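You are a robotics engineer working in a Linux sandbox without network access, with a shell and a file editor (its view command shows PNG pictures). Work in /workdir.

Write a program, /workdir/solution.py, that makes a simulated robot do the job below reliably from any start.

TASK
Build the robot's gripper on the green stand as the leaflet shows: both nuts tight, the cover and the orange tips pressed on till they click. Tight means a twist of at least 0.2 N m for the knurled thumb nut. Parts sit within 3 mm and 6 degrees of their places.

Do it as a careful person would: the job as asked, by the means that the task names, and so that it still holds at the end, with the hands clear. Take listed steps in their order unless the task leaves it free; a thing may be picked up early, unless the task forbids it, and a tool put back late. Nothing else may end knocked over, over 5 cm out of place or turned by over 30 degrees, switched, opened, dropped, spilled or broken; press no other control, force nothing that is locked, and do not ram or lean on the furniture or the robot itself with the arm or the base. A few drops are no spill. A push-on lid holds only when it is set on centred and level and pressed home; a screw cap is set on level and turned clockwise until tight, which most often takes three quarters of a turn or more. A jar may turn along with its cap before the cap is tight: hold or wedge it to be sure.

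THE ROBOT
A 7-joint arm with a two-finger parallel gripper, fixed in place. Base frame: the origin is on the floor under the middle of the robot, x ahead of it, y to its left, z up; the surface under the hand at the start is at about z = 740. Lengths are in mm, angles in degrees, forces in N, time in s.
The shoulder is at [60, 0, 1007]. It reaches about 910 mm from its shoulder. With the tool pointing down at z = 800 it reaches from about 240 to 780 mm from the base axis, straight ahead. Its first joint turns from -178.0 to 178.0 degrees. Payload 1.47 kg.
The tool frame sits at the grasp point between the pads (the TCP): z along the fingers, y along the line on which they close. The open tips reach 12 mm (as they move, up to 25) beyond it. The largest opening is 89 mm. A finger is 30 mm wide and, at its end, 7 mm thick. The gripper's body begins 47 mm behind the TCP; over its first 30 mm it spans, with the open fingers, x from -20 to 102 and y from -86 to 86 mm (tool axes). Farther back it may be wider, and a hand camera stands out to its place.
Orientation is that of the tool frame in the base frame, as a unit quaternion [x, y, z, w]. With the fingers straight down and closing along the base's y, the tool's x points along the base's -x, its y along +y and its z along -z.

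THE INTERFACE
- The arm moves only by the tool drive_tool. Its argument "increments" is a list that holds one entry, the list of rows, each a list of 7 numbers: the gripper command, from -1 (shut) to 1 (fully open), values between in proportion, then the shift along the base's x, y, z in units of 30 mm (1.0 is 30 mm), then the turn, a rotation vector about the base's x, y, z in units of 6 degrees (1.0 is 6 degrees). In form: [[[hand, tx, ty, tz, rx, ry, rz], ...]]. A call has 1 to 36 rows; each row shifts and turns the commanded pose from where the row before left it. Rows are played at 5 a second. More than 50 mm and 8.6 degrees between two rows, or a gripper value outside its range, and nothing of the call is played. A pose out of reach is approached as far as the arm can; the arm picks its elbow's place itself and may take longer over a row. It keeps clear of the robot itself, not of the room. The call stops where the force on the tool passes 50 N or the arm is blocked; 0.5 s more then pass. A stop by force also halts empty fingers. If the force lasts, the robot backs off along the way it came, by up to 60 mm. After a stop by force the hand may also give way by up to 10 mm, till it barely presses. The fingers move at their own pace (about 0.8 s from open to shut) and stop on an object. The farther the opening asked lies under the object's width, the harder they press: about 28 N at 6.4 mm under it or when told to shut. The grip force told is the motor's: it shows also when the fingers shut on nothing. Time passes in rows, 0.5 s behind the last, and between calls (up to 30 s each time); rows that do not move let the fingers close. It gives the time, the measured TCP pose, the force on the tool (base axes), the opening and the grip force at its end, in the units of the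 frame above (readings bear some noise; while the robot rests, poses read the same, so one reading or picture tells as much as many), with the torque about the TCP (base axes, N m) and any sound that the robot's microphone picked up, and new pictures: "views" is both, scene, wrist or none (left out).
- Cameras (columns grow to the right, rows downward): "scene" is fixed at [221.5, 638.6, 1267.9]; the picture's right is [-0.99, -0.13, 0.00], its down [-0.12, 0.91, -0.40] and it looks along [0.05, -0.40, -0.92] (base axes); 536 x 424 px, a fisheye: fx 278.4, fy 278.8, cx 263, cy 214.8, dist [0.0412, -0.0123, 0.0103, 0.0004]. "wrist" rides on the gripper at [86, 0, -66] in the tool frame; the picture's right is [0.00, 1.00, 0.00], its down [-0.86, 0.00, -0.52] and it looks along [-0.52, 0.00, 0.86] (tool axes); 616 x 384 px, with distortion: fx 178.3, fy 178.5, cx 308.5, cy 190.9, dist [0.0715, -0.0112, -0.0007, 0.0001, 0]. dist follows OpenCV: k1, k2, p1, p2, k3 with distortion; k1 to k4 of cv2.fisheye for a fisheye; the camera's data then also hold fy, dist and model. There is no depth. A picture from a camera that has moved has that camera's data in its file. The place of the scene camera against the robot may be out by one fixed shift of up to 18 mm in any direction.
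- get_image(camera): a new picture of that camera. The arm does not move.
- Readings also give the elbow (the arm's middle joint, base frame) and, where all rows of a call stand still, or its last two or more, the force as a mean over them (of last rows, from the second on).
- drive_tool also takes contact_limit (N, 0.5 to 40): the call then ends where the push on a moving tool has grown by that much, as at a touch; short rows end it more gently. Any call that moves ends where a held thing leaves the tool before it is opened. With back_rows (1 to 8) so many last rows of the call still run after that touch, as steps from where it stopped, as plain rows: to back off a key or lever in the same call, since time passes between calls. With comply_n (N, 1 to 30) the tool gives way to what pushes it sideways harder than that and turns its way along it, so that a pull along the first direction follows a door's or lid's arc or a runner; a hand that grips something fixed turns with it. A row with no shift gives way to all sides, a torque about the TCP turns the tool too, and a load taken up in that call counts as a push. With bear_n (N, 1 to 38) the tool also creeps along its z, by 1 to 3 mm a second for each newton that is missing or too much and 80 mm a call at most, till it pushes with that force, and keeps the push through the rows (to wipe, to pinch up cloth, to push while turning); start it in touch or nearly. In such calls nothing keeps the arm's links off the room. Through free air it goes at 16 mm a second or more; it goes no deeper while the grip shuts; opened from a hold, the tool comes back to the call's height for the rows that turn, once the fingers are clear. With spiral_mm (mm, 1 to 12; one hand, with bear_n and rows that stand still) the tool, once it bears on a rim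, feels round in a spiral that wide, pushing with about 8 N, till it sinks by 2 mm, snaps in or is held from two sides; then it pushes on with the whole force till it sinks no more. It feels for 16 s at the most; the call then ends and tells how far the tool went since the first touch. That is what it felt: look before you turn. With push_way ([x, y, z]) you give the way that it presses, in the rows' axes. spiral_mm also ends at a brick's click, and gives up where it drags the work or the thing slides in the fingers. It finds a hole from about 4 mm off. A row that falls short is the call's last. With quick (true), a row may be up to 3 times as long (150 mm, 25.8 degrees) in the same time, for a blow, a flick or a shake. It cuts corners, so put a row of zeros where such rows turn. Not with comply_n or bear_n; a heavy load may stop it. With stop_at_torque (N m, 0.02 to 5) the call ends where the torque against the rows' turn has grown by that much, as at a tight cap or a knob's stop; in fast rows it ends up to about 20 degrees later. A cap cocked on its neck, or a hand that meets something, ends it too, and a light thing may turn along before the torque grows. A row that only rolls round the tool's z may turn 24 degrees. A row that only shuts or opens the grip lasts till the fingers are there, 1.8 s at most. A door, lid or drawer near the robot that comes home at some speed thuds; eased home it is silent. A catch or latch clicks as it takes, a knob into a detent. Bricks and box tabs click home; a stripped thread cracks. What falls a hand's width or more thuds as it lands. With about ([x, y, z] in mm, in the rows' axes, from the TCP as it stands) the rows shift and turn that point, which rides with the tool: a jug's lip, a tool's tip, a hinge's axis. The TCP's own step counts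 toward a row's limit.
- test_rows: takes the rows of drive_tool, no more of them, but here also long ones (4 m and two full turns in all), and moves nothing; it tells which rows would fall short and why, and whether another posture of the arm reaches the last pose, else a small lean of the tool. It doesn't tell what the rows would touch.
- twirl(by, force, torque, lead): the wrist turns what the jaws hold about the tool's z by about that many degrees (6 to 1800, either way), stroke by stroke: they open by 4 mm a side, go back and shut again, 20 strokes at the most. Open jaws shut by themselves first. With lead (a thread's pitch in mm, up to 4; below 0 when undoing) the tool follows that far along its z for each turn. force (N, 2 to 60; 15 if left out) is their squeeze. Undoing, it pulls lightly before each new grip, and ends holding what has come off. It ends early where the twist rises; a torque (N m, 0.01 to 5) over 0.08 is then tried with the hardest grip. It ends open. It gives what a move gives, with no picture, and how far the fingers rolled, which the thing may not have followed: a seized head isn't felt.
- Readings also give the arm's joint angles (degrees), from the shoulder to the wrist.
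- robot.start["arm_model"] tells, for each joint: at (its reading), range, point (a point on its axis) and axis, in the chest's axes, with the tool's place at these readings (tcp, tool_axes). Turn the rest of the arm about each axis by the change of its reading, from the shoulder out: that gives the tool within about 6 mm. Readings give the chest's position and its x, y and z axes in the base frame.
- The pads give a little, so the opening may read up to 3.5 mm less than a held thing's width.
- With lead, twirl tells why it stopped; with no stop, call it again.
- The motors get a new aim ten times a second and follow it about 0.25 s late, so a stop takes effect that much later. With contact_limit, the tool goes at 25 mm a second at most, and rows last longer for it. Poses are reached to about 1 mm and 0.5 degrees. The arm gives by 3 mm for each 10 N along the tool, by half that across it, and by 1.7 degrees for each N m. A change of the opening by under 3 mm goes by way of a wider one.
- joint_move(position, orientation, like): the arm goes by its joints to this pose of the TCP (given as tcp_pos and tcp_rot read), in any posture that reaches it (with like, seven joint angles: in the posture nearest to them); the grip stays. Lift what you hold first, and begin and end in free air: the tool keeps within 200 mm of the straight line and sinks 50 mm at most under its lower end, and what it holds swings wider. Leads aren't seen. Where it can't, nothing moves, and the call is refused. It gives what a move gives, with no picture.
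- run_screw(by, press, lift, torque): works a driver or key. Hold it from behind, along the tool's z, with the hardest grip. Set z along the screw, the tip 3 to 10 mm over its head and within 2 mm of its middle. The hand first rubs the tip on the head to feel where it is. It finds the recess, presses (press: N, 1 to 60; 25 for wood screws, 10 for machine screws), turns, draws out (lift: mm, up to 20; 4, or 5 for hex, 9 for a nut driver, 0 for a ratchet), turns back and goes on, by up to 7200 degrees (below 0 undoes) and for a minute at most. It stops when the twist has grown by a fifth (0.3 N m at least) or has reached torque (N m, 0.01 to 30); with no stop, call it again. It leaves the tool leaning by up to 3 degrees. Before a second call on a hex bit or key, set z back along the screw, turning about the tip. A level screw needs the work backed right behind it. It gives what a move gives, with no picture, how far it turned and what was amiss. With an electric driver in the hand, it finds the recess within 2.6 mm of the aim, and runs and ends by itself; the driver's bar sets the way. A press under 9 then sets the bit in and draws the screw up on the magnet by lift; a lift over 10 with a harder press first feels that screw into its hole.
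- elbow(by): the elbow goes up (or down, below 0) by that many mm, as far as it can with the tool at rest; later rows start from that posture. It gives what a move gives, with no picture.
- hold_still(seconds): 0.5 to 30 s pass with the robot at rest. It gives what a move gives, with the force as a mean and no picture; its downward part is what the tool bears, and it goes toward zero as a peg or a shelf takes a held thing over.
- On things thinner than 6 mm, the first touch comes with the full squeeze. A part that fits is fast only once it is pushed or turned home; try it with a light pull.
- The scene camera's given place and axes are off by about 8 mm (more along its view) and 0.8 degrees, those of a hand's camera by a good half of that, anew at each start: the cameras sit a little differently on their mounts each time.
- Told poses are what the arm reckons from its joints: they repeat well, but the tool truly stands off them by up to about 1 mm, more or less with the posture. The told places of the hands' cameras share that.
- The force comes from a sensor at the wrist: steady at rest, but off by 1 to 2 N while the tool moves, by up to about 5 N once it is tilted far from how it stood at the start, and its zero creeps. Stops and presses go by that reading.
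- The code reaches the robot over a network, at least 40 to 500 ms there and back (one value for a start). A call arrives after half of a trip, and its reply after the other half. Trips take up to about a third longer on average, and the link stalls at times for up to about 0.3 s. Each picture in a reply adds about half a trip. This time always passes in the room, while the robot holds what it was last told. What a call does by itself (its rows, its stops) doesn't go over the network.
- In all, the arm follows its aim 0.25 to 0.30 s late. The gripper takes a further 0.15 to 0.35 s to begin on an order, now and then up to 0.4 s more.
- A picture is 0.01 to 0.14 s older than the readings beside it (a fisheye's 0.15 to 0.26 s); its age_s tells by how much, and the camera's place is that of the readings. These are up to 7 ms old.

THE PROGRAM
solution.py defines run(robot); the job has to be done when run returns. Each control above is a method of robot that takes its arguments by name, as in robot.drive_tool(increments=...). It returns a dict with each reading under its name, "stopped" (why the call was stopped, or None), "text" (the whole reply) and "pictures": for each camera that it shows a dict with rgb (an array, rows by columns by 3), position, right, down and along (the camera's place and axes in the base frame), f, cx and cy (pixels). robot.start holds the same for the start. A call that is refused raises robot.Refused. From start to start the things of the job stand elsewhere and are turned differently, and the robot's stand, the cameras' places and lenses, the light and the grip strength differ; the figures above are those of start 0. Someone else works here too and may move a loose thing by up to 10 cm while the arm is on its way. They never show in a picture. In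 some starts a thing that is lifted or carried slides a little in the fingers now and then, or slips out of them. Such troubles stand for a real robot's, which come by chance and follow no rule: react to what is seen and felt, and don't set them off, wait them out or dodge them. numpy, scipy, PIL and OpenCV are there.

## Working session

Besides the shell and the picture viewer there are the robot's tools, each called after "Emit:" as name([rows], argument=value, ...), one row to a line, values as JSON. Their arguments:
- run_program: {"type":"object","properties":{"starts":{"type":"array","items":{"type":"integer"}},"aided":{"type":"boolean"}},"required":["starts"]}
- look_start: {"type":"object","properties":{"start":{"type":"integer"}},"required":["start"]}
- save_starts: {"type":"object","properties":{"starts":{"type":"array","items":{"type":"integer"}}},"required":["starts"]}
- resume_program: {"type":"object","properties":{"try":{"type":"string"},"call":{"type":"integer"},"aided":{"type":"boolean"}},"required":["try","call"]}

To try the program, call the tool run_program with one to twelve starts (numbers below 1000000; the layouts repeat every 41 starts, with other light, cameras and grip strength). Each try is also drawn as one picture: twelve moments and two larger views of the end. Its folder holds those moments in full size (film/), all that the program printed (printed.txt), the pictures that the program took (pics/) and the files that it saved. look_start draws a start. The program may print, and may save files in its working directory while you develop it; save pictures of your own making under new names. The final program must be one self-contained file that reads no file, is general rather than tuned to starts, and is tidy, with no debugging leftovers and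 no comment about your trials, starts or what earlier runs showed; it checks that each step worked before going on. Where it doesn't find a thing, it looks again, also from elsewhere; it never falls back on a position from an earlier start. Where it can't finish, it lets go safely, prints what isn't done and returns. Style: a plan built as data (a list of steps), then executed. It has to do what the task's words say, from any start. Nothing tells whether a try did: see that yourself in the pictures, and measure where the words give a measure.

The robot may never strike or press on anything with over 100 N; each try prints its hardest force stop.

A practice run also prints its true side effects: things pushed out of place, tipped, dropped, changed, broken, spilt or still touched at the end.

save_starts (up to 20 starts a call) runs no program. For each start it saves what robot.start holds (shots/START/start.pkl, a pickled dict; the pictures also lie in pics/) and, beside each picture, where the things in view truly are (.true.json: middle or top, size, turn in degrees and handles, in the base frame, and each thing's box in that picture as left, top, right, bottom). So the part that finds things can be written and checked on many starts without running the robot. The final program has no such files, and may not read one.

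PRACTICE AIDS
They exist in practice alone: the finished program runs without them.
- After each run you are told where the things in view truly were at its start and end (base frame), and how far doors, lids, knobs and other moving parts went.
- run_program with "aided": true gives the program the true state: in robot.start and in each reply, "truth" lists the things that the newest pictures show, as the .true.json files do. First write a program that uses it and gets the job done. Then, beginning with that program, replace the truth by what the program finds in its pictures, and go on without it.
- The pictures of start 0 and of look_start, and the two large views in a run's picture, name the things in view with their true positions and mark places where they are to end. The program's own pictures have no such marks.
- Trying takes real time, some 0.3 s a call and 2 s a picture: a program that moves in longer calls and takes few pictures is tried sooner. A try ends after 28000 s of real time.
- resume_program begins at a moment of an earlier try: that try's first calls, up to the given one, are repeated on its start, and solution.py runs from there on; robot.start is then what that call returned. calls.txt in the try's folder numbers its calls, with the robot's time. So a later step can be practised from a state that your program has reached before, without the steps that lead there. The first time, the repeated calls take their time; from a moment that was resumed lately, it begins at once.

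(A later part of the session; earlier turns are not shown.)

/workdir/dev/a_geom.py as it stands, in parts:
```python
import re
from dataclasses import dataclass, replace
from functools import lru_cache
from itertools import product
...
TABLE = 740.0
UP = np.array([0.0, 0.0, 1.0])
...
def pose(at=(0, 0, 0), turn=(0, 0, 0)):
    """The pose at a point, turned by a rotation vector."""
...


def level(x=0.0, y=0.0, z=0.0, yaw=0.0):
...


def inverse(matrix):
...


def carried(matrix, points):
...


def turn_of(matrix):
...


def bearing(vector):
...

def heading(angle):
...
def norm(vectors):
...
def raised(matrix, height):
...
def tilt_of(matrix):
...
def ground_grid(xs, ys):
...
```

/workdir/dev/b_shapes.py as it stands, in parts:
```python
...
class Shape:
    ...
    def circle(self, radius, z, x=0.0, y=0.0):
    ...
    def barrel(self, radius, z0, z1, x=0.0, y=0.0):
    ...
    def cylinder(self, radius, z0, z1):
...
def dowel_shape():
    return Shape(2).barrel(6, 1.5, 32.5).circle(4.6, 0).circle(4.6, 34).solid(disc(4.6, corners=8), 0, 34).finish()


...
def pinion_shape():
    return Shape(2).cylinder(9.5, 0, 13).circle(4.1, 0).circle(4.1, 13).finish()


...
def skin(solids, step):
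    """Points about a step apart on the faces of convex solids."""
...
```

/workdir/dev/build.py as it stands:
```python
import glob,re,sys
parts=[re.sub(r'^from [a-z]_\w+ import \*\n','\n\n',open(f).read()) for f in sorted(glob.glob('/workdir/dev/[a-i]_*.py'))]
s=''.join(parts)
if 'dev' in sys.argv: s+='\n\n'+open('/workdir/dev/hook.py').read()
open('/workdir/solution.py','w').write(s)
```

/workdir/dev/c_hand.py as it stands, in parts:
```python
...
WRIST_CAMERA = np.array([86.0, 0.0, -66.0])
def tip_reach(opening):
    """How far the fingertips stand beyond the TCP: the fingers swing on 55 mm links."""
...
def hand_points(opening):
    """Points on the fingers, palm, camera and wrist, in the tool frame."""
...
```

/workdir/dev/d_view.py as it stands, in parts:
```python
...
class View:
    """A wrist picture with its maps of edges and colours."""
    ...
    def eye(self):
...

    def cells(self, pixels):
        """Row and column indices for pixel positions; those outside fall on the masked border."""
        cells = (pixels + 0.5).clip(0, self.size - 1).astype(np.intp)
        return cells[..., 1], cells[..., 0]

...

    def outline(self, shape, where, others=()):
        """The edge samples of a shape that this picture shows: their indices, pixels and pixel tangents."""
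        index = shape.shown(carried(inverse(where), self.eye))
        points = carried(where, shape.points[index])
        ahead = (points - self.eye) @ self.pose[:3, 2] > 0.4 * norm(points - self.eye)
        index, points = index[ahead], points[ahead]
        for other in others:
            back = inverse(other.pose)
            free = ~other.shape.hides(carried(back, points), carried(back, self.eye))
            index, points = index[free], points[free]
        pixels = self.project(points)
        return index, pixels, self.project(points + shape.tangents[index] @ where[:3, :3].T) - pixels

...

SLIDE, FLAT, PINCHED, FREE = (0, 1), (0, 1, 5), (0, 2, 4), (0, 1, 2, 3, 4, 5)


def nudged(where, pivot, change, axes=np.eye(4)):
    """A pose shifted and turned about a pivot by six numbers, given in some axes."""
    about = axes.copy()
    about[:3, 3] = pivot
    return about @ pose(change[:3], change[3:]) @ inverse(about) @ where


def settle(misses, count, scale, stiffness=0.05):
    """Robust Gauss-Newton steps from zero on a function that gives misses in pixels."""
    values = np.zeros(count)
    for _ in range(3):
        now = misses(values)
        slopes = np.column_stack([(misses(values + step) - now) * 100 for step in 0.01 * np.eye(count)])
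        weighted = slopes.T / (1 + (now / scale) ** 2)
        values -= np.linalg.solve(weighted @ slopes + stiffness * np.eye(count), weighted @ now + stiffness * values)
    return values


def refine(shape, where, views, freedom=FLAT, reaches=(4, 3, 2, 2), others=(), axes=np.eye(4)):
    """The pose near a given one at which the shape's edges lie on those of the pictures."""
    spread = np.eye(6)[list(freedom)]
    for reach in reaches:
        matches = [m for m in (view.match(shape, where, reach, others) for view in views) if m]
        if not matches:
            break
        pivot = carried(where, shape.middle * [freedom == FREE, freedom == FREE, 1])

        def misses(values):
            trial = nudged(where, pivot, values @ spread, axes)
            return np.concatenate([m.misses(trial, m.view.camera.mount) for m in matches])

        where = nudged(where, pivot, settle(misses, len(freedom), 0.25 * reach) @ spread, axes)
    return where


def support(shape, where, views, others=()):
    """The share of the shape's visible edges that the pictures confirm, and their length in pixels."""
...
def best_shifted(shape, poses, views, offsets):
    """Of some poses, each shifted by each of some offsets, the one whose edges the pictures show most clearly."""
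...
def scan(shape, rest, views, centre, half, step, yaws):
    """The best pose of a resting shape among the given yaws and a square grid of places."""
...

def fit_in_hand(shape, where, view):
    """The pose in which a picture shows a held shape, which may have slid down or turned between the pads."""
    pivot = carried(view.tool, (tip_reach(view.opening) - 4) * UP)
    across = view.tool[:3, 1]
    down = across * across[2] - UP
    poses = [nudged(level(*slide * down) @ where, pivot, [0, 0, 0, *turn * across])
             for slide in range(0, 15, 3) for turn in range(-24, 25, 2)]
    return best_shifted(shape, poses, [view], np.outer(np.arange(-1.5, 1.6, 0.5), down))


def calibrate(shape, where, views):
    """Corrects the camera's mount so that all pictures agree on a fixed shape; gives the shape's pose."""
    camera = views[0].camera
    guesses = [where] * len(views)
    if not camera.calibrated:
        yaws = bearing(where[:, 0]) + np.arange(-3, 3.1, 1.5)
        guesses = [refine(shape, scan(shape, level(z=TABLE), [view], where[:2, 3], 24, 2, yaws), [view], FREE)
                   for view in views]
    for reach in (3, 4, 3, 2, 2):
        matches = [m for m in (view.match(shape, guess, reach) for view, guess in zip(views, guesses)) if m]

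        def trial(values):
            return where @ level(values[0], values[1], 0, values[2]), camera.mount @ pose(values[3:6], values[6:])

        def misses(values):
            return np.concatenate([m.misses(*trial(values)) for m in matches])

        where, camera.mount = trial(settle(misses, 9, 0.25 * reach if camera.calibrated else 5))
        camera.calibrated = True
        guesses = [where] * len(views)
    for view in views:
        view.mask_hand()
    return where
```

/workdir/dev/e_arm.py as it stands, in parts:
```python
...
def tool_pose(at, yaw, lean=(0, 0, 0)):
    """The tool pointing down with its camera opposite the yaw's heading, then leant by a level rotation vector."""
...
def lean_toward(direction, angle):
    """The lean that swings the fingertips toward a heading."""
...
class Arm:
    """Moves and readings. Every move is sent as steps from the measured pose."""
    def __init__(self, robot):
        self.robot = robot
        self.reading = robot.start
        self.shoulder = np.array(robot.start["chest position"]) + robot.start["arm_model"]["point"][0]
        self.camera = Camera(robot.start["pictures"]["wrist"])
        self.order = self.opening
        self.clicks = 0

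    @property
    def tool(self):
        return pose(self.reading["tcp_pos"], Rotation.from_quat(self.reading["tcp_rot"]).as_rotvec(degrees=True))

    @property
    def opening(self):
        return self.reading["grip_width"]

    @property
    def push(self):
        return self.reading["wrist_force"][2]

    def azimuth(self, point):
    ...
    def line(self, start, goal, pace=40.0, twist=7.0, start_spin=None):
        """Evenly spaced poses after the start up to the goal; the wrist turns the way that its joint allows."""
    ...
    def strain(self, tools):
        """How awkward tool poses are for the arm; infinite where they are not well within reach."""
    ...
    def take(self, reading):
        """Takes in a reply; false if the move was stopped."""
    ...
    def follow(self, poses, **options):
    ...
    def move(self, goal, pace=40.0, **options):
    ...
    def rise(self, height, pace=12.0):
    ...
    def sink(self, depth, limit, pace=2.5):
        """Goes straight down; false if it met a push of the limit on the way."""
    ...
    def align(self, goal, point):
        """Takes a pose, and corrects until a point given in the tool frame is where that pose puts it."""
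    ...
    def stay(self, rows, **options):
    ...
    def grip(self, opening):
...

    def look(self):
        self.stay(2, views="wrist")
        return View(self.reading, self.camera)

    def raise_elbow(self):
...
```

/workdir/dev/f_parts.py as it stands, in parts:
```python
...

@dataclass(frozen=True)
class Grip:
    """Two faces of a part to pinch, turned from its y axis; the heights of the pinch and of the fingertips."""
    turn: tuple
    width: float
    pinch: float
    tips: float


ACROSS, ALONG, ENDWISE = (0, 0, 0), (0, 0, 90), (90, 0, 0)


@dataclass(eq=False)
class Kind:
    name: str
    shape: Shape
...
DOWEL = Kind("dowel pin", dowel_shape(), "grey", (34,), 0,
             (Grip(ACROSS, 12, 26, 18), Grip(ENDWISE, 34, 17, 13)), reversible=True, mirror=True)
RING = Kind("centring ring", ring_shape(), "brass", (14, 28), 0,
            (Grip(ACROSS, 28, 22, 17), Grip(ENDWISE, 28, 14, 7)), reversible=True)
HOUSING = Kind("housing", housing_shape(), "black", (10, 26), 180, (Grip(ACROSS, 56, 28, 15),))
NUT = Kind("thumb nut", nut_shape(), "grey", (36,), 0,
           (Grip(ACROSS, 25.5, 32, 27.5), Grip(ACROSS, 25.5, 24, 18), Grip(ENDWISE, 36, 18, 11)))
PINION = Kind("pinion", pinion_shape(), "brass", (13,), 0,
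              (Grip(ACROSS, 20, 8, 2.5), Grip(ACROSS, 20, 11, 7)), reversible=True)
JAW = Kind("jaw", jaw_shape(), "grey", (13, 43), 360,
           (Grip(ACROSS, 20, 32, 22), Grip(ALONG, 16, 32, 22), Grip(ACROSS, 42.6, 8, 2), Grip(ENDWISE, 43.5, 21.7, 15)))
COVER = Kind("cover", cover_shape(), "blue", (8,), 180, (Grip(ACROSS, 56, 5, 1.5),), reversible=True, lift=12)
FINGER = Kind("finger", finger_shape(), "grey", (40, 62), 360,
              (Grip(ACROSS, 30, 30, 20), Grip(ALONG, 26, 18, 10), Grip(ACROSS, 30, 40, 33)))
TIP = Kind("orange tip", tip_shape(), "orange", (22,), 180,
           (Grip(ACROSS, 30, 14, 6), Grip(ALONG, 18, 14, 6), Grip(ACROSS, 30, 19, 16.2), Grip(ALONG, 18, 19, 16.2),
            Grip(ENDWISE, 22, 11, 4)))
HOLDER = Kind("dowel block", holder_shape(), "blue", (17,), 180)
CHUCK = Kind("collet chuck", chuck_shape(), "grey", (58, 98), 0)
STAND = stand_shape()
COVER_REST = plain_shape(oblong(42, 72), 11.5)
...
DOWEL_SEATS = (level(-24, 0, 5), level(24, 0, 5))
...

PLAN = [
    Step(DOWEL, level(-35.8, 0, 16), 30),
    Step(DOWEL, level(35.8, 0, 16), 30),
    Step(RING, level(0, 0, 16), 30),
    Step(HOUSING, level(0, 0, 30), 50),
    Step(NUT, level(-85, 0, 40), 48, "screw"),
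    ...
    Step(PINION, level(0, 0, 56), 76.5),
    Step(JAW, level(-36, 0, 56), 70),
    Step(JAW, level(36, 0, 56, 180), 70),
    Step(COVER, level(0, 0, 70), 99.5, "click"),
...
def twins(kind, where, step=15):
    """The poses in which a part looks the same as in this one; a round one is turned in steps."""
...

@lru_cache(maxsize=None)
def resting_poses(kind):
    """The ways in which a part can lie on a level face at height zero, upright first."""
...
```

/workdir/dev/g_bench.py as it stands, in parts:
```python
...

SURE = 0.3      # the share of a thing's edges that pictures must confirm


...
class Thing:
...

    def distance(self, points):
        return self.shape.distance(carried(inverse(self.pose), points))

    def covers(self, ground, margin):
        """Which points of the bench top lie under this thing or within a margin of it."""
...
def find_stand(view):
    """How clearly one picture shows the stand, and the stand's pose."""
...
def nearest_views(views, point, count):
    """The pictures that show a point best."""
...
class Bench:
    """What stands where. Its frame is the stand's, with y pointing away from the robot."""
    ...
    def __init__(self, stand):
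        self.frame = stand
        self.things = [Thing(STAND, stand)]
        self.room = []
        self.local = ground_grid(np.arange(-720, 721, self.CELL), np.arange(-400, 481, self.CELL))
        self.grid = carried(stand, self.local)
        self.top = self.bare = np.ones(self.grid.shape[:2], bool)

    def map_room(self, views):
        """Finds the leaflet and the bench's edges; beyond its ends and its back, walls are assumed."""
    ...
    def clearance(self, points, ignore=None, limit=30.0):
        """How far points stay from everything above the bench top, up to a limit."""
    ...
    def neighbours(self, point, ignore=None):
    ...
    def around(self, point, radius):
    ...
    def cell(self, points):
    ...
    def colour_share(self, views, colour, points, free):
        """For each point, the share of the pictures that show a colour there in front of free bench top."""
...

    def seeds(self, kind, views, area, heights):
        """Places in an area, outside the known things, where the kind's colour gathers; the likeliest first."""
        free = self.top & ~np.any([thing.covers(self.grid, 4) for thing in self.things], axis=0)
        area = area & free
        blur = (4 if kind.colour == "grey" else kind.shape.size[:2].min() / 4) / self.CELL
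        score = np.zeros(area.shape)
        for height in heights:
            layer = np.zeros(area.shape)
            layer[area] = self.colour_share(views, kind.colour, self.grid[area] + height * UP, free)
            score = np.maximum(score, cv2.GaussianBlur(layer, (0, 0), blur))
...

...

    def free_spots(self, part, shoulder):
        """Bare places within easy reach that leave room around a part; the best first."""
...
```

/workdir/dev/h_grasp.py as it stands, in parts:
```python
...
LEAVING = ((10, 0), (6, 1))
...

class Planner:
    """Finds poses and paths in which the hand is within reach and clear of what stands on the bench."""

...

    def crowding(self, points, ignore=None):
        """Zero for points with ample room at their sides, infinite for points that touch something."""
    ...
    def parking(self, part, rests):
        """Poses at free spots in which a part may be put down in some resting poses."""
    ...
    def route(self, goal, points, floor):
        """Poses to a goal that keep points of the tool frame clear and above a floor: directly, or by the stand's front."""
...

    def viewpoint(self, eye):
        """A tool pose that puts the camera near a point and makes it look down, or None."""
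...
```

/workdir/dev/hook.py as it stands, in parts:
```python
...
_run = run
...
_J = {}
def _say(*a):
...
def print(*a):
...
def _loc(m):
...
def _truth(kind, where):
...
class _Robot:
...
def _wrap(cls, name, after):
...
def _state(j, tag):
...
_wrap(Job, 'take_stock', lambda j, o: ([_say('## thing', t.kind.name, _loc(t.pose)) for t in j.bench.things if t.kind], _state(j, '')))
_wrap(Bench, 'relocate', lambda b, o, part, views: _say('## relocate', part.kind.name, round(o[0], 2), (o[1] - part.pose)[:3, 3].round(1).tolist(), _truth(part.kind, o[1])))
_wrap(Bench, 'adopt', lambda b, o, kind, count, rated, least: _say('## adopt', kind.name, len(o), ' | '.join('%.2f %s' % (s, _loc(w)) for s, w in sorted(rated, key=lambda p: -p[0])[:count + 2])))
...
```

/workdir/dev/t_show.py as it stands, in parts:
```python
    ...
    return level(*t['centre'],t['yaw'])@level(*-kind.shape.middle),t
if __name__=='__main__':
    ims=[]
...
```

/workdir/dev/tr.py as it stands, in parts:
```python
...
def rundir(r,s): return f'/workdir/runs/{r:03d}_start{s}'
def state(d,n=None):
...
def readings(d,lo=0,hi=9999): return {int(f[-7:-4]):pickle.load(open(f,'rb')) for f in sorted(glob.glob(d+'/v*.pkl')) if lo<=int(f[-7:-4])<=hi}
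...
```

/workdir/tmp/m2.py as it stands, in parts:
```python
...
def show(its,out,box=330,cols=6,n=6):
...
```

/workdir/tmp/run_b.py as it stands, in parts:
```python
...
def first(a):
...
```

```bash
cd /workdir/dev; cp -r /workdir/dev /workdir/tmp/dev_bak1; python - <<'E'
import re
def sub(f,a,b,count=1):
    s=open(f).read(); assert a in s,(f,a); open(f,'w').write(s.replace(a,b,count))
def cut(f,a,b,new):
    s=open(f).read(); i=s.index(a); j=s.index(b,i) if b else len(s); open(f,'w').write(s[:i]+new+s[j:])
sub('a_geom.py','import re\n','import re\nfrom copy import copy\n')
sub('b_shapes.py','cylinder(9.5, 0, 13).circle(4.1, 0).circle(4.1, 13)','cylinder(10.5, 0, 13).circle(3.5, 0).circle(3.5, 13)')
sub('b_shapes.py','barrel(6, 1.5, 32.5).circle(4.6, 0).circle(4.6, 34)','barrel(5.85, 1.5, 32.5).circle(4.8, 0).circle(4.8, 34)')
sub('d_view.py','SLIDE, FLAT, PINCHED, FREE = (0, 1), (0, 1, 5), (0, 2, 4), (0, 1, 2, 3, 4, 5)','SLIDE, FLAT, FREE = (0, 1), (0, 1, 5), (0, 1, 2, 3, 4, 5)')
cut('d_view.py','def nudged(','def settle(','''def nudged(where, pivot, change):
    """A pose shifted and turned about a pivot by six numbers."""
    return level(*pivot) @ pose(change[:3], change[3:]) @ level(*-pivot) @ where


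''')
sub('d_view.py',', others=(), axes=np.eye(4)):',', others=()):')
sub('d_view.py','values @ spread, axes)','values @ spread)')
sub('d_view.py','@ spread, axes)','@ spread)')
sub('d_view.py','''    def cells(self, pixels):''','''    def without(self, outlines):
        """A copy of the picture in which whatever lies along some outlines counts for nothing."""
        view, covered = copy(self), np.zeros(self.open.shape, np.uint8)
        for _, pixels, tangents in outlines:
            for pixel, half in zip(pixels, tangents / 2):
                cv2.line(covered, np.int32(pixel - half + 0.5), np.int32(pixel + half + 0.5), 1, 2)
        view.open, view.edges = self.open & (covered == 0), None
        return view

    def cells(self, pixels):''')
cut('d_view.py','def fit_in_hand(','def calibrate(','''def slipped_pose(shape, where, view):
    """The pose of a held shape if a picture shows that it has slid down or turned between the pads, else None."""
    pivot = carried(view.tool, (tip_reach(view.opening) - 4) * UP)
    across = view.tool[:3, 1]
    down = across * across[2] - UP
    poses = [nudged(level(*slide * down) @ where, pivot, [0, 0, 0, *turn * across])
             for slide in range(0, 15, 3) for turn in range(-24, 25, 2)]
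    seen = best_shifted(shape, poses, [view], np.outer(np.arange(-1.5, 1.6, 0.5), down))
    slide = (carried(seen @ inverse(where), pivot) - pivot) @ down
    moved = slide > 3.2 or norm(turn_of(seen @ inverse(where))) > 5
    return seen if moved and support(shape, seen, [view])[0] > support(shape, where, [view])[0] + 0.1 else None


''')
cut('f_parts.py','@dataclass(frozen=True)\nclass Step','PLAN = [','''@dataclass(frozen=True)
class Step:
    """A part's place in the stand's frame, the height at which it first meets the assembly, and how it is fixed."""
    kind: Kind
    place: np.ndarray
    entry: float
    fixing: str = "seat"
    tolerance: float = 4.0      # how far off a picture may show it; less for a part that nothing centres

    @property
    def depth(self):
        return self.entry - self.place[2, 3]


''')
sub('f_parts.py','Step(JAW, level(-36, 0, 56), 70)','Step(JAW, level(-36, 0, 56), 70, tolerance=2.2)')
sub('f_parts.py','Step(JAW, level(36, 0, 56, 180), 70)','Step(JAW, level(36, 0, 56, 180), 70, tolerance=2.2)')
sub('f_parts.py','''@lru_cache(maxsize=None)
def resting_poses''','''def mismatch(kind, one, other):
    """How far apart two poses of a part are, at its farthest corner."""
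    corners = np.column_stack([kind.shape.corners, np.ones(len(kind.shape.corners))])
    return np.linalg.norm((twins(kind, one, 5) - other) @ corners.T, axis=1).max(1).min()


@lru_cache(maxsize=None)
def part_points(kind):
    return skin(kind.shape.solids, 8)


@lru_cache(maxsize=None)
def resting_poses''')
cut('h_grasp.py','@lru_cache(maxsize=None)\ndef part_points','class Planner','')

sub('g_bench.py','''SURE = 0.3      # the share of a thing's edges that pictures must confirm
''','''FAINT, SURE, CLEAR = 0.2, 0.3, 0.42     # grades for the share of a thing's edges that pictures confirm


@dataclass(eq=False)
class Sighting:
    pose: np.ndarray = None
    score: float = 0.0
    length: float = 0.0     # of the edges in view, in pixels
''')
sub('g_bench.py','''        self.room = []
''','''        self.room = []
        self.doubted = []       # parts that turned out not to be there, or not to lie that way
''')
cut('g_bench.py','    def seeds(self','    def free_spots','''    def seeds(self, kind, views, area, rests):
        """Places in an area, outside the known things, where the kind's colour gathers; the likeliest first."""
        free = self.top & ~np.any([thing.covers(self.grid, 4) for thing in self.things], axis=0)
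        area = area & free
        blur = (4 if kind.colour == "grey" else kind.shape.size[:2].min() / 4) / self.CELL
        score = np.zeros(area.shape)
        for height in {top + rest[2, 3] if rest[2, 2] > 0.99 else round(carried(rest, kind.shape.middle)[2])
                       for rest in rests for top in kind.tops}:
            layer = np.zeros(area.shape)
            layer[area] = self.colour_share(views, kind.colour, self.grid[area] + height * UP, free)
            score = np.maximum(score, cv2.GaussianBlur(layer, (0, 0), blur))
        peaks = (score == ndimage.maximum_filter(score, 9)) & (score > 0.25)
        prominence = score - 0.6 * cv2.GaussianBlur(score, (0, 0), 5 * blur)
        return list(self.grid[peaks][np.argsort(-prominence[peaks])][:16 if kind.colour == "grey" else 5])

    def ledges(self, point):
        """Places on the level faces of known things where something dropped at a point may have landed."""
        offsets = ground_grid(*[np.arange(-40, 41, 4.0)] * 2).reshape(-1, 3)
        ground, steps = offsets + [*point[:2], TABLE], np.arange(0, 160.0)
        heights = np.zeros(len(ground))
        for thing in self.neighbours(point):
            inside = thing.distance(ground[:, None] + np.outer(steps, UP)) < 0.5
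            heights = np.maximum(heights, (inside * steps).max(1))
        patches = np.column_stack([np.round(offsets[:, :2] / 28), heights])
        faces = [(patches == patch).all(1) for patch in np.unique(patches, axis=0) if 0 < patch[2] < point[2] - TABLE]
        return [ground[face].mean(0) + heights[face][0] * UP for face in faces if face.sum() > 9]

    def rate(self, kind, where, views, freedom=None, ignore=None):
        """Fits a kind near a pose, and grades the support that the pictures lend it."""
        middle = carried(where, kind.shape.middle)
        views, others = nearest_views(views, middle, 5), self.neighbours(middle, ignore)
        freedom = freedom or (FLAT if kind.symmetry or 5 < tilt_of(where) < 175 else SLIDE)
        where = refine(kind.shape, where, views, freedom, others=others)
        share, length = support(kind.shape, where, views, others)
        return Sighting(where, share * length / (length + 30), length)

    def relocate(self, part, views):
        return self.rate(part.kind, part.pose, views, ignore=part)

    def has_room(self, kind, where):
        inner = carried(where, kind.shape.filling[:100])
        others = [thing for thing in self.neighbours(where[:3, 3]) if (kind, thing.kind) != (DOWEL, HOLDER)]
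        return all(np.mean(thing.distance(inner) < -1.5) < 0.04 for thing in others + self.room)

    def candidates(self, kind, views, seeds, rests):
        """Sightings of a kind about some places, in each of some resting poses."""
        rated = []
        for seed, rest in product(seeds, rests):
            near = nearest_views(views, seed + 20 * UP, 4)
            period = kind.symmetry if abs(rest[2, 2]) > 0.99 else 360
            yaws = np.arange(0, period or 1, min(12, 220 / kind.shape.radius))
            half = np.clip(0.7 * kind.shape.radius, 15, 40)
            where = scan(kind.shape, raised(rest, seed[2]), near, seed, half, 2.5, yaws)
            rated.append(self.rate(kind, where, views))
        return rated

    def leaning(self, kind, sighting, views):
        """A sighting fitted anew for a part that leans on something next to it."""
        if self.clearance(carried(sighting.pose, part_points(kind))) > 8:
            return sighting
        middle = carried(sighting.pose, kind.shape.middle)
        turns = product(range(-24, 25, 12), range(-24, 25, 12), (-8, 0, 8))
        shifts = np.array(list(product(range(-8, 9, 2), range(-8, 9, 2), range(-8, 13, 2))))
        poses = [nudged(sighting.pose, middle, [0, 0, 0, *turn]) for turn in turns]
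        fitted = self.rate(kind, best_shifted(kind.shape, poses, nearest_views(views, middle, 4), shifts), views, FREE)
        points = carried(fitted.pose, part_points(kind))
        propped = points[:, 2].min() > TABLE - 2.5 and self.clearance(points) < 4
        return replace(fitted, score=fitted.score - 0.05) if propped else sighting

    def enter(self, kind, where):
        """Adds a loose part; a cover that lies raised on nothing known has its rest under it."""
        lifted = kind.lift and abs(carried(where, kind.shape.corners)[:, 2].min() - TABLE - kind.lift) < 2
        if lifted and self.clearance(carried(where, part_points(kind))) > 3:
            self.things.append(Thing(COVER_REST, level(*where[:2, 3], TABLE, bearing(where[:, 0]))))
        self.things.append(Thing(kind.shape, where, kind, loose=True))

    def dowel_seats(self):
        return [holder.pose @ seat for holder in self.parts(HOLDER) for seat in DOWEL_SEATS]

    def search(self, kind, count, views, area):
        """Finds things of a kind that stand on an area as they were laid out, until there are so many."""
        rests = [level(z=kind.lift)]
        rated = ([self.rate(kind, seat, views) for seat in self.dowel_seats()] if kind is DOWEL
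                 else self.candidates(kind, views, self.seeds(kind, views, area, rests), rests))
        for sighting in sorted(rated, key=lambda sighting: -sighting.score):
            if len(self.parts(kind)) < count and sighting.score > SURE and self.has_room(kind, sighting.pose):
                self.enter(kind, sighting.pose)

    def follow_holder(self, views, area):
        """Keeps track of the block that the dowel pins stand in."""
        for holder in self.parts(HOLDER):
            if area[self.cell(holder.middle)] and self.relocate(holder, views).score < SURE:
                self.things.remove(holder)
        self.search(HOLDER, 1, views, area)

    def sight(self, kind, views, point, area, seats):
        """The likeliest sighting of a part lost at a point: on an area, on what stands there, or in some seats."""
        views = [view.without(view.outline(thing.shape, thing.pose, self.neighbours(thing.middle, thing))
                              for thing in self.things) for view in views]
        rests = resting_poses(kind) + [level(z=kind.lift)] * (kind.lift > 0)
        seated = [self.rate(kind, seat, views) for seat in seats]
        rated = self.candidates(kind, views, self.seeds(kind, views, area, rests), rests)
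        if not any(each.score > 1.2 * CLEAR and self.has_room(kind, each.pose) for each in rated):
            rated += self.candidates(kind, views, self.ledges(point), resting_poses(kind))
        rated += [self.leaning(kind, each, views) for each in sorted(rated, key=lambda each: -each.score)[:4]]
        rated = [replace(each, score=each.score * 0.7 ** self.doubts(kind, each.pose))
                 for each in seated + rated if each in seated or self.has_room(kind, each.pose)]
        best = max(rated, key=lambda each: each.score, default=Sighting())
        rivals = [each for each in rated if each.score > 0.8 * best.score
                  and norm(carried(each.pose, kind.shape.middle) - carried(best.pose, kind.shape.middle)) < 10]
        return max(rivals, key=lambda each: each.score * np.sqrt(each.length), default=best)

    def doubts(self, kind, where):
        return sum(part.kind is kind and mismatch(kind, part.pose, where) < 5 for part in self.doubted)

''')
cut('h_grasp.py','    def viewpoint(',None,'''    def viewpoint(self, eye, spin=0):
        """A tool pose with the wrist at some spin that puts the camera near a point, looking down; or None."""
        arm, outward = self.arm, self.arm.azimuth(eye)
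        lean = lean_toward(outward, np.clip((arm.distance(eye) - 400) / 6, 0, 31))
        tool = tool_pose((0, 0, 0), outward - 180 - spin, lean)
        tool[:3, 3] = eye - carried(tool, WRIST_CAMERA)
        tool[:3, 3] += heading(outward) * max(0, 280 - arm.distance(tool[:3, 3]))
        inward = (self.bench.frame - tool)[:3, 3] * [1, 1, 0] - heading(outward) * 150
        for share in np.arange(0, 0.6, 0.1):
            trial = level(*inward * share) @ tool
            if np.isfinite(arm.strain(trial)) and self.bench.clearance(carried(trial, hand_points(8))) > 25:
                return trial
        return None

    def fingertips_on(self, part):
        """The tool pose and the opening with which the fingertips rest on a part's top."""
        corners = carried(part.pose, part.shape.corners)
        crown = corners[corners[:, 2] > corners[:, 2].max() - 1].mean(0)
        options = [(tool_pose(crown + tip_reach(opening) * UP, bearing(part.pose[:, 0]) + yaw), opening)
                   for opening in (1, 12) for yaw in range(0, 360, 90)]

        def cost(tool, opening):
            hand = carried(raised(tool, 2), hand_points(opening))
            return self.arm.strain(tool) + self.crowding(hand, part) + 0.3 * opening

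        return min(options, key=lambda option: cost(*option))
''')
E
cat > i_job.py <<'E'
from h_grasp import *
# ---------------------------------------------------------------- the job

TOUCH = 4.0         # N: a push of this much ends a gentle move
ABOVE_PARTS = 72    # mm over the bench: the empty hand passes over every loose part
STAND_OFF = 14      # mm over its goal at which a load is looked at and brought into line
PITCH = 1.25        # mm, of the thumb nuts' thread

# A search, round by round: the camera's distance from the spot (None for the whole bench) and its height,
# the radius that is searched, and the grade that ends it.
SEARCH = ((90, 170, 170, CLEAR), (130, 210, 260, CLEAR), (None, None, 900, CLEAR), (70, 150, 900, SURE))


class Setback(Exception):
    """Something went otherwise than planned; the step can be tried again."""


class Stuck(Exception):
    """The job cannot be finished."""


class Job:
    def __init__(self, robot):
        self.robot = robot
        self.arm = Arm(robot)
        self.bench = self.planner = None
        self.load = None            # the part in the hand
        self.held = None            # its pose in the tool frame
        self.width = 0              # its width between the pads
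        self.missing = []           # kinds of parts that have to be looked for, each with its last known place

    # ------------------------------------------------------------ getting about

    def travel(self, goal, opening=None):
        arm = self.arm
        points = hand_points(round(max(arm.opening, opening or 0)))
        if self.load:
            load = carried(self.held, part_points(self.load.kind))
            points = np.vstack([points, load, load + 10 * UP])
        poses = self.planner.route(goal, points, 14 if self.load else ABOVE_PARTS)
        if poses and opening:
            arm.order = opening
        arrived = poses and arm.follow(poses)
        self.check_load()
        if not arrived or norm((goal - arm.tool)[:3, 3]) > 15:
            self.planner.shunned.append(goal)
            arm.rise(15)
            raise Setback("the hand did not get through")

    def hover_over(self, tool, top):
        """A pose raised until the fingertips are over a height and over all loose parts."""
        lowest = carried(tool, hand_points(20))[:, 2].min()
        return raised(tool, max(TABLE + ABOVE_PARTS, top + 10) - lowest)

    def look_from(self, eyes, spins):
        views = []
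        for tool in filter(lambda tool: tool is not None, map(self.planner.viewpoint, eyes, spins)):
            with suppress(Setback):
                self.travel(tool, 8)
                views.append(self.arm.look())
        return views

    def look_round(self, point, distance, height):
        spins = np.array([-120, -40, 40, 120]) * np.copysign(1, -self.arm.spin(self.arm.tool))
        centre = np.array([*point[:2], max(TABLE, point[2] - 50) + height])
        return self.look_from(centre + distance * heading(self.arm.azimuth(point) - spins), spins)

    def survey(self):
        """Pictures of the whole work area, in a round trip along its front and its back."""
        columns = np.arange(-290, 391, 170)
        eyes = [(x, 60, 240) for x in columns[::-1]] + [(x, -130, 240) for x in columns]
        return self.look_from(carried(self.bench.frame, np.roll(eyes, -2, axis=0)), [0] * len(eyes))

    # ------------------------------------------------------------ finding things

    def sight_stand(self):
        """The stand's rough pose, seen past the open or the shut fingers, or else from further round."""
        arm = self.arm
        home, sightings = arm.tool, [find_stand(View(self.robot.start, arm.camera))]
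        arm.grip(8)
        for swing in (0, 25, -25, 50, -50):
            arm.move(nudged(home, arm.shoulder, [0, 0, 0, 0, 0, swing]))
            sightings.append(find_stand(arm.look()))
            score, stand = max(sightings, key=lambda pair: pair[0])
            if score > SURE:
                return stand
        raise Stuck("the green stand is not in sight")

    def overlook(self, stand):
        """Goes above the stand; gives its pose with y pointing away from the robot, and the picture."""
        arm = self.arm
        for back in (60, 90, 120):
            outward = arm.azimuth(stand[:3, 3])
            above = stand[:3, 3] - back * heading(outward) + 280 * UP
            arm.move(tool_pose(above, outward - 180 - np.clip(arm.reading["joint angles"][6], -130, 130)))
            arm.move(tool_pose(above, outward - 180, lean_toward(outward, 15)))
            arm.raise_elbow()
            view = arm.look()
            score, seen = find_stand(view)
            if score > SURE:
                return seen @ level(yaw=180 * (seen[:3, 1] @ heading(outward) < 0)), view
        raise Stuck("the green stand cannot be made out")

    def locate_stand(self):
        """Finds the stand, and from pictures all round it the true place of the camera."""
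        arm = self.arm
        stand, overview = self.overlook(self.sight_stand())
        views = [overview]
        for spin, height in ((0, 150), (-120, 110), (-60, 150), (60, 150), (120, 110)):
            yaw = arm.azimuth(stand[:3, 3]) - 180 - spin
            if not arm.move(tool_pose(stand[:3, 3] + height * UP + 50 * heading(yaw), yaw)):
                raise Stuck("the hand met something above the stand")
            views.append(arm.look())
        self.lay_out(stand, views)
        return views

    def lay_out(self, stand, views):
        """Sets up the model of the bench from all pictures so far."""
        stand = calibrate(STAND, stand, views)
        if support(STAND, stand, views)[0] < SURE:
            raise Stuck("the pictures do not agree on the stand's place")
        self.bench = Bench(stand)
        self.bench.map_room(views)
        self.planner = Planner(self.arm, self.bench)

    def take_stock(self):
        views = self.locate_stand() + self.survey()
        self.lay_out(self.bench.frame, views)
        bench, centre = self.bench, self.bench.frame[:3, 3]
        for kind in (HOUSING, COVER, HOLDER, RING, PINION, TIP, CHUCK, JAW, FINGER, NUT, DOWEL):
            needed = sum(step.kind is kind for step in PLAN)
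            area = bench.around(centre, 700 if kind is CHUCK else 520)
            bench.search(kind, needed or (4 if kind is CHUCK else 1), views, area)
            self.missing += [(kind, centre)] * (needed - len(bench.parts(kind)))

    def seek(self, kind, point, step):
        """Looks for a part round a point, then round the best lead so far and over the whole bench."""
        bench, views, lead = self.bench, [], point
        place = bench.frame @ step.place
        seats = [raised(place, step.depth * share) for share in (0, 0.5, 1) if kind is step.kind]
        for distance, height, radius, grade in SEARCH:
            views += self.look_round(lead, distance, height) if distance else self.survey()
            area = bench.around(point, radius) & bench.around(bench.frame[:3, 3], 600)
            if kind is DOWEL:
                bench.follow_holder(views, area)
            found = bench.sight(kind, views, point, area, seats + bench.dowel_seats() * (kind is DOWEL))
            if found.score > grade:
                bench.enter(kind, found.pose)
                return
            lead = carried(found.pose, kind.shape.middle) if found.score > FAINT else point

    def lose(self, part, point):
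        if part in self.bench.things:
            self.bench.things.remove(part)
        self.missing.append((part.kind, point))

    def doubt(self, part, reason):
        """Gives up the belief in a part's pose; gives the setback to raise."""
        self.bench.doubted.append(part)
        self.lose(part, part.middle)
        return Setback(f"the {part.kind.name} {reason}")

    def confirm(self, part):
        """Corrects a part's pose from a new picture; gives how far it was off, or None if it does not show."""
        seen = self.bench.relocate(part, [self.arm.look()])
        if seen.score < FAINT:
            return None
        before, part.pose = part.pose, seen.pose
        return mismatch(part.kind, before, part.pose)

    # ------------------------------------------------------------ picking up and putting down

    def check_load(self):
        if self.load and self.arm.opening < self.width - 6:
            part, self.load = self.load, None
            self.lose(part, carried(self.arm.tool @ self.held, part.shape.middle))
            raise Setback(f"the {part.kind.name} slipped out of the fingers")

    def approach(self, part, step):
        """Chooses a grasp and hovers over the part, until a close picture agrees with the plan."""
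        for _ in range(3):
            grasp = self.planner.grasp(part, step, self.bench.frame @ step.place)
            if grasp is None:
                raise self.doubt(part, "lies where the hand cannot get at it")
            twin = inverse(part.pose) @ grasp.pick.where
            self.travel(self.hover_over(grasp.pick.where @ grasp.hold.approach, part.top), grasp.pick.opening)
            error = self.confirm(part)
            if error is None:
                raise self.doubt(part, "is not where it was")
            if error < 3:
                return grasp, twin
        raise self.doubt(part, "does not keep still")

    def pick(self, part, step):
        arm = self.arm
        grasp, twin = self.approach(part, step)
        hold = grasp.hold
        goal = part.pose @ twin @ hold.approach
        pinch = np.array([0, 0, tip_reach(hold.width)])
        arm.align(raised(goal, arm.tool[2, 3] - goal[2, 3]), pinch)
        arm.sink(arm.tool[2, 3] - goal[2, 3] - 2, TOUCH, 5)
        if arm.tool[2, 3] - goal[2, 3] > 4:
            self.planner.shunned.append(goal)
            self.lose(part, part.middle)
            raise Setback(f"the fingers met something on the way to the {part.kind.name}")
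        if (self.confirm(part) or 0) > 3:
            raise Setback(f"the {part.kind.name} has shifted")
        goal = part.pose @ twin @ hold.approach
        arm.align(goal, pinch)
        arm.grip(0)
        arm.stay(2)
        if abs(arm.opening - hold.width) > 3.5:
            arm.grip(grasp.pick.opening)
            raise self.doubt(part, "is not between the fingers as it should be")
        self.bench.things.remove(part)
        self.load, self.width = part, hold.width
        self.held = level(*carried(inverse(arm.tool), goal[:3, 3]) * [1, 0, 1]) @ inverse(hold.tool)
        arm.rise(10, 5)
        self.check_load()
        return grasp

    def present(self, where):
        """Brings the load into line just above a pose, if a picture shows that it still sits as it was taken."""
        arm, kind = self.arm, self.load.kind
        goal = raised(where, STAND_OFF) @ inverse(self.held)
        self.travel(goal)
        view = arm.look()
        self.check_load()
        slipped = None if kind.mirror else slipped_pose(kind.shape, view.tool @ self.held, view)
        if slipped is not None:
            self.held = inverse(view.tool) @ slipped
            raise Setback(f"the {kind.name} has slid in the fingers")
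        aligned = arm.align(goal, self.held[:3, 3])
        self.check_load()
        if not aligned:
            self.planner.shunned.append(goal)
            raise Setback(f"the {kind.name} could not be brought into line")

    def gap(self, where):
        """How far the load is above a pose."""
        self.check_load()
        return (self.arm.tool @ self.held - where)[2, 3]

    def let_go(self, opening, free_push):
        """Takes the push off the load, opens and rises clear of it."""
        arm, part = self.arm, self.load
        arm.rise(np.clip((arm.push - free_push - 1) / 3.3, 0, 6))
        part.pose, self.load = arm.tool @ self.held, None
        self.bench.things.append(part)
        arm.grip(opening)
        arm.move(self.hover_over(arm.tool, part.top), 8)

    def park(self, stance):
        """Puts the load down on the bench, to be looked at and gripped anew."""
        part = self.load
        self.present(stance.where)
        free_push = self.arm.push
        self.arm.sink(self.gap(stance.where) + 6, TOUCH - 1)
        self.check_load()
        self.let_go(stance.opening, free_push)
        self.lose(part, part.middle)

    def unload(self):
        """Parks whatever the hand holds: upright if it can, else in any way in which it will lie."""
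        if not self.load:
            return
        for rest in resting_poses(self.load.kind):
            spots = [twin for spot in self.planner.parking(self.load, [rest])
                     for twin in twins(self.load.kind, spot, 30)]
            stance = self.planner.stance(self.load, inverse(self.held), self.width, spots, LEAVING)
            if stance.opening:
                return self.park(stance)
        raise Stuck(f"there is no place to put the {self.load.kind.name} down")

    # ------------------------------------------------------------ fitting parts

    def insert(self, step, stance):
        """Lowers the load into its place, feeling for the way in if need be, and lets go; true if it is home."""
        arm, part, where = self.arm, self.load, stance.where
        enough = {"seat": 1.5, "click": step.depth - 5, "screw": step.depth + 1.5}[step.fixing]
        self.present(raised(where, step.depth))
        free_push = arm.push
        arm.sink(self.gap(where) + 3, TOUCH)
        for feel in ({}, {"spiral_mm": 4}):
            if self.gap(where) > enough:
                arm.stay(5, bear_n=15 if step.fixing == "click" else 8, push_way=[0, 0, -1], **feel)
        gap = self.gap(where)
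        if gap > max(enough, step.depth - 4):
            arm.rise(step.depth + STAND_OFF - gap, 5)
            raise Setback(f"the {part.kind.name} did not go in")
        if step.fixing == "screw":
            tight = self.tighten()
            self.let_go(arm.opening, free_push)
            arm.raise_elbow()
            if not tight:
                raise self.doubt(part, "does not get tight")
            return True
        self.let_go(stance.opening, free_push)
        return gap < 1.5 and (step.fixing == "seat" or arm.clicks > 0)

    def tighten(self):
        """Turns the held nut until it is tight; one that binds before it has run down the stud comes off again."""
        arm, rolled = self.arm, 0
        arm.stay(4, bear_n=4)
        for _ in range(5):
            rolled += arm.twirl(by=1800, force=15, torque=0.3, lead=PITCH)
            if "torque asked for" in str(arm.reading["stopped"]):
                break
        else:
            return False
        if rolled > 900:
            return True
        for _ in range(3):
            arm.twirl(by=-1800, force=30, torque=1.0, lead=-PITCH)
            if arm.opening < self.width + 3:
                arm.order = 0
                arm.rise(STAND_OFF + 8, 5)
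                raise Setback("the thumb nut went on askew")
        return False

    def press(self, part, step):
        """Pushes a part home with the fingertips, and feels whether its top is then at the right height."""
        arm = self.arm
        touching, opening = self.planner.fingertips_on(part)
        above = raised(touching, step.depth + 8)
        self.travel(above, opening)
        arm.align(above, np.zeros(3))
        for force in (20, 30) if step.fixing == "click" else (10,):
            arm.sink((arm.tool - touching)[2, 3] + 4 + force / 3, force, 2)
            excess = (arm.tool - touching)[2, 3]
            if arm.clicks and excess < 2.7:
                break
        arm.move(self.hover_over(arm.tool, part.top + max(excess, 0) + 10), 8)
        arm.grip(50)
        if not -1.7 < excess < 2.7:
            raise self.doubt(part, "does not sit at the right height")

    def secure(self, part, step, home):
        """Makes sure by sight, and where in doubt by touch, that a part that has been let go is in its place."""
        part.pose = self.bench.frame @ step.place
        seen = self.bench.relocate(part, [self.arm.look()]) if home else Sighting()
        if seen.score < FAINT:
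            self.press(part, step)
            seen = self.bench.relocate(part, [self.arm.look()])
        if seen.score > SURE and norm((seen.pose - part.pose)[:3, 3]) > step.tolerance:
            self.lose(part, part.middle)
            raise Setback(f"the {part.kind.name} sits off its place")
        part.loose = False

    def has_dropped_in(self, part, step):
        place = self.bench.frame @ step.place
        gap = (part.middle - carried(place, part.shape.middle))[2]
        return (step.fixing != "screw" and -3 < gap < step.depth - 4
                and mismatch(part.kind, raised(part.pose, -gap), place) < step.tolerance + 0.5)

    def attempt(self, step):
        """One go at a step, after clearing up what the last one left; true once the part is fitted."""
        self.unload()
        while self.missing:
            self.seek(*self.missing.pop(), step)
        parts = [part for part in self.bench.parts(step.kind) if part.loose]
        if not parts:
            self.seek(step.kind, self.bench.frame[:3, 3], step)
            if not any(part.loose for part in self.bench.parts(step.kind)):
                raise Stuck(f"the {step.kind.name} is not to be found")
            return False
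        place = carried(self.bench.frame, step.place[:3, 3])
        part = min(parts, key=lambda part: norm(part.middle - place))
        if self.has_dropped_in(part, step):
            self.secure(part, step, home=False)
            return True
        grasp = self.pick(part, step)
        if grasp.direct:
            self.secure(part, step, self.insert(step, grasp.put))
        else:
            self.park(grasp.put)
        return grasp.direct

    def carry_out(self, step):
        self.arm.clicks = 0
        self.planner.shunned.clear()
        for _ in range(14):
            try:
                if self.attempt(step):
                    return
            except (Setback, self.robot.Refused) as setback:
                print(f"Setback: {setback}.")
        raise Stuck(f"the {step.kind.name} could not be fitted")

    def withdraw(self):
        """Puts down what the hand still holds, and takes the hand away from the work."""
        arm = self.arm
        with suppress(Setback, Stuck):
            self.unload()
        if self.load:
            arm.sink(arm.tool[2, 3] - TABLE, TOUCH)
            self.let_go(self.width + 10, arm.push)
        if self.bench:
            away = carried(self.bench.frame, np.array([0, -120, 260]))
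            self.travel(tool_pose(away, arm.azimuth(away) - 180))


def run(robot):
    job, done = Job(robot), 0
    try:
        job.take_stock()
        for step in PLAN:
            job.carry_out(step)
            done += 1
        print("The gripper is built.")
    except (Stuck, robot.Refused) as trouble:
        print(f"Stopped: {trouble}. Not done: {', '.join(step.kind.name for step in PLAN[done:])}.")
    try:
        job.withdraw()
    except (Setback, robot.Refused):
        job.arm.rise(60)
E
python - <<'E'
def sub(f,a,b,count=1):
    s=open(f).read(); assert a in s,(f,a); open(f,'w').write(s.replace(a,b,count))
sub('a_geom.py','from copy','from contextlib import suppress\nfrom copy')
sub('g_bench.py','''    def distance(self, points):''','''    @property
    def top(self):
        return carried(self.pose, self.shape.corners)[:, 2].max()

    def distance(self, points):''')
sub('e_arm.py','''    def look(self):''','''    def twirl(self, **options):
        """Turns what the fingers hold, stroke by stroke; gives how far they rolled."""
        self.take(self.robot.twirl(**options))
        self.order = self.opening
        return abs(self.reading["fingers rolled"])

    def look(self):''')
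sub('h_grasp.py','corners[:, 2] > corners[:, 2].max() - 1','corners[:, 2] > part.top - 1')
E
grep -h "twirl" ../runs/017_start*/log.txt | sed 's/.*fingers rolled: \([0-9.]*\).*/\1/' | tr '\n' ' '; grep -rn "fingers rolled" --include=*.py /workdir | grep -v "^/workdir/tmp/dev_bak" | head -5
```

```text
1110.0 900.0 133.0 1130.0 900.0 108.0 1120.0 900.0 133.0 990.0 900.0 234.0 1130.0 900.0 104.0 1140.0 900.0 107.0 1110.0 900.0 132.0 980.0 900.0 264.0 /workdir/dev/e_arm.py:149:        return abs(self.reading["fingers rolled"])
```

```bash
cd /workdir/dev; python - <<'E'
s=open('hook.py').read()
i=s.index("_wrap(Bench, 'relocate'")
s=s[:i]+'''def _pt(kind, w): return '%s y%.0f t%.0f' % (carried(inverse(_J['job'].bench.frame) @ w, kind.shape.middle).round(1).tolist(), bearing((inverse(_J['job'].bench.frame) @ w)[:, 0]), tilt_of(w))
_wrap(Bench, 'relocate', lambda b, o, part, views: _say('## relocate', part.kind.name, round(o.score, 2), (o.pose - part.pose)[:3, 3].round(1).tolist(), _truth(part.kind, o.pose)))
_wrap(Bench, 'sight', lambda b, o, kind, *a: (_state(_J['job'], ''), _say('## sight', kind.name, round(o.score, 2), *(() if o.pose is None else (_pt(kind, o.pose), _truth(kind, o.pose))))))
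_wrap(Planner, 'grasp', lambda p, g, part, step, place: _say('## grasp', part.kind.name, _pt(part.kind, part.pose), g and 'direct %s lean %d/%d to t%d w%d h%.1f p%.1f q%.1f' % (g.direct, 180 - tilt_of(g.pick.where @ g.hold.approach), 180 - tilt_of(g.put.where @ g.hold.tool), tilt_of(g.put.where), g.hold.width, g.hold.cost, g.pick.cost, g.put.cost)))
_wrap(Planner, 'fingertips_on', lambda p, o, part: _say('## touch', part.kind.name, _loc(o[0]), o[1]))
_wrap(Job, 'lose', lambda j, o, part, point: (_state(j, ''), _say('## lose', part.kind.name, carried(inverse(j.bench.frame), point).round().tolist())))
_wrap(Job, 'secure', lambda j, o, part, *a: (_say('## placed', part.kind.name, _truth(part.kind, part.pose)), _state(j, '')))
_wrap(Job, 'gap', lambda j, o, w: _say('## gap %.1f' % o, (_J['job'].bench.frame[:3, :3].T @ (j.arm.tool @ j.held - w)[:3, 3])[:2].round(1).tolist()))
_fit = slipped_pose
def slipped_pose(shape, where, view):
    j = _J['job']; _state(j, ''); o = _fit(shape, where, view)
    _say('## hand', j.load.kind.name, _truth(j.load.kind, where), 'tool x', (j.bench.frame[:3, :3].T @ view.tool[:3, 0]).round(1).tolist(), *(() if o is None else ('SLID', (o - where)[:3, 3].round(1).tolist(), _truth(j.load.kind, o), 'tilt %.0f' % tilt_of(o))))
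    return o
def run(robot):
    t = _tm.process_time()
    try: _run(_Robot(robot))
    except Exception: print(_tb.format_exc())
    _say('cpu', _tm.process_time() - t)
'''
open('hook.py','w').write(s)
E
cat > t_seek.py <<'E'
from t_show import *
def replay(r,s,kind,n0,n1,point,step=None):
    d=rundir(r,s); b,cam,z=state(d,n0); R=readings(d,n0+1,n1); V=[View(q,cam) for q in R.values()]
    p=carried(b.frame,np.array(point,float)); seats=[] if step is None else [raised(b.frame@step.place,step.depth*k) for k in (0,.5,1)]
    t=time.time(); o=b.sight(kind,V,p,b.around(p,200),seats+b.dowel_seats()*(kind is DOWEL))
    print(kind.name,len(V),'%.2f'%o.score,o.pose is not None and (carried(inverse(b.frame)@o.pose,kind.shape.middle).round(1),round(tilt_of(o.pose))),'%.0fs'%(time.time()-t))
    return b,V,o
if __name__=='__main__':
    replay(17,14,FINGER,455,462,(85,-64,60),PLAN[10])
E
grep -n -B1 -A9 "Setback" ../runs/017_start34/log.txt | cut -c1-110 | grep -v "^--" | grep -E "Setback|views" ; ls ../runs/017_start34/s*.pkl | tail -5;  OMP_NUM_THREADS=1 python t_seek.py
```

```text
343:## Setback: the jaw slipped out of the fingers.
345-236 698.1 drive 2 {'views': 'wrist'} [69.8, -151.0, 122.7] y89.6 t0.4 F [0.8, -0.3, 0.1] w 7.9 j7 0.7 
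347-238 700.6 drive 2 {'views': 'wrist'} [111.2, -153.3, 123.8] y81.8 t0.3 F [0.6, -0.4, 0.0] w 7.9 j7 1.6 
349-240 703.5 drive 2 {'views': 'wrist'} [27.5, -153.1, 124.5] y98.4 t0.4 F [0.4, -0.5, -0.1] w 7.9 j7 -1.3 
464:## Setback: the cover slipped out of the fingers.
466-327 835.3 drive 2 {'views': 'wrist'} [23.1, -143.4, 124.0] y99.2 t0.3 F [0.5, -0.4, 0.1] w 7.9 j7 -5.2 
468-329 838.2 drive 2 {'views': 'wrist'} [-13.9, -77.2, 108.8] y105.4 t11.3 F [0.3, -0.6, 0.4] w 7.9 j7 -8.8 
471-331 841.4 drive 2 {'views': 'wrist'} [24.8, -153.4, 163.5] y99.1 t0.0 F [0.3, -0.3, -0.2] w 7.9 j7 -5.6 
473-333 844.5 drive 2 {'views': 'wrist'} [132.1, -105.8, 161.0] y79.0 t2.2 F [0.3, -0.4, -0.2] w 7.9 j7 -1.0 
../runs/017_start34/s272.pkl
../runs/017_start34/s292.pkl
../runs/017_start34/s303.pkl
../runs/017_start34/s318.pkl
../runs/017_start34/s325.pkl
finger 3 0.54 (array([  81.2, -110.3,   10. ]), 113) 14s
```

```bash
cd /workdir/dev; cat > t_x.py <<'E'
from t_seek import *
replay(17,34,COVER,325,329,(0,0,85),PLAN[9])
replay(17,34,COVER,325,329,(0,0,85))
replay(17,34,JAW,234,240,(70,-150,60),PLAN[7])
replay(17,34,FINGER,325,329,(0,0,85),PLAN[10])
replay(17,34,NUT,325,329,(60,0,85),PLAN[4])
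E
OMP_NUM_THREADS=1 python t_x.py; python build.py dev; python -m pyflakes ../solution.py 2>&1 | head
```

```text
cover 2 0.65 (array([-0.6,  0.2, 74. ]), 0) 37s
cover 2 0.37 (array([-49.3,  35.5,  43. ]), 90) 40s
jaw 3 0.64 (array([  91. , -162.2,   21.8]), 0) 16s
finger 2 0.32 (array([ 23.1, -41.4,  46. ]), 0) 38s
thumb nut 2 0.37 (array([73.4, 27.4, 42.5]), 90) 4s
python3.13: No module named pyflakes
```

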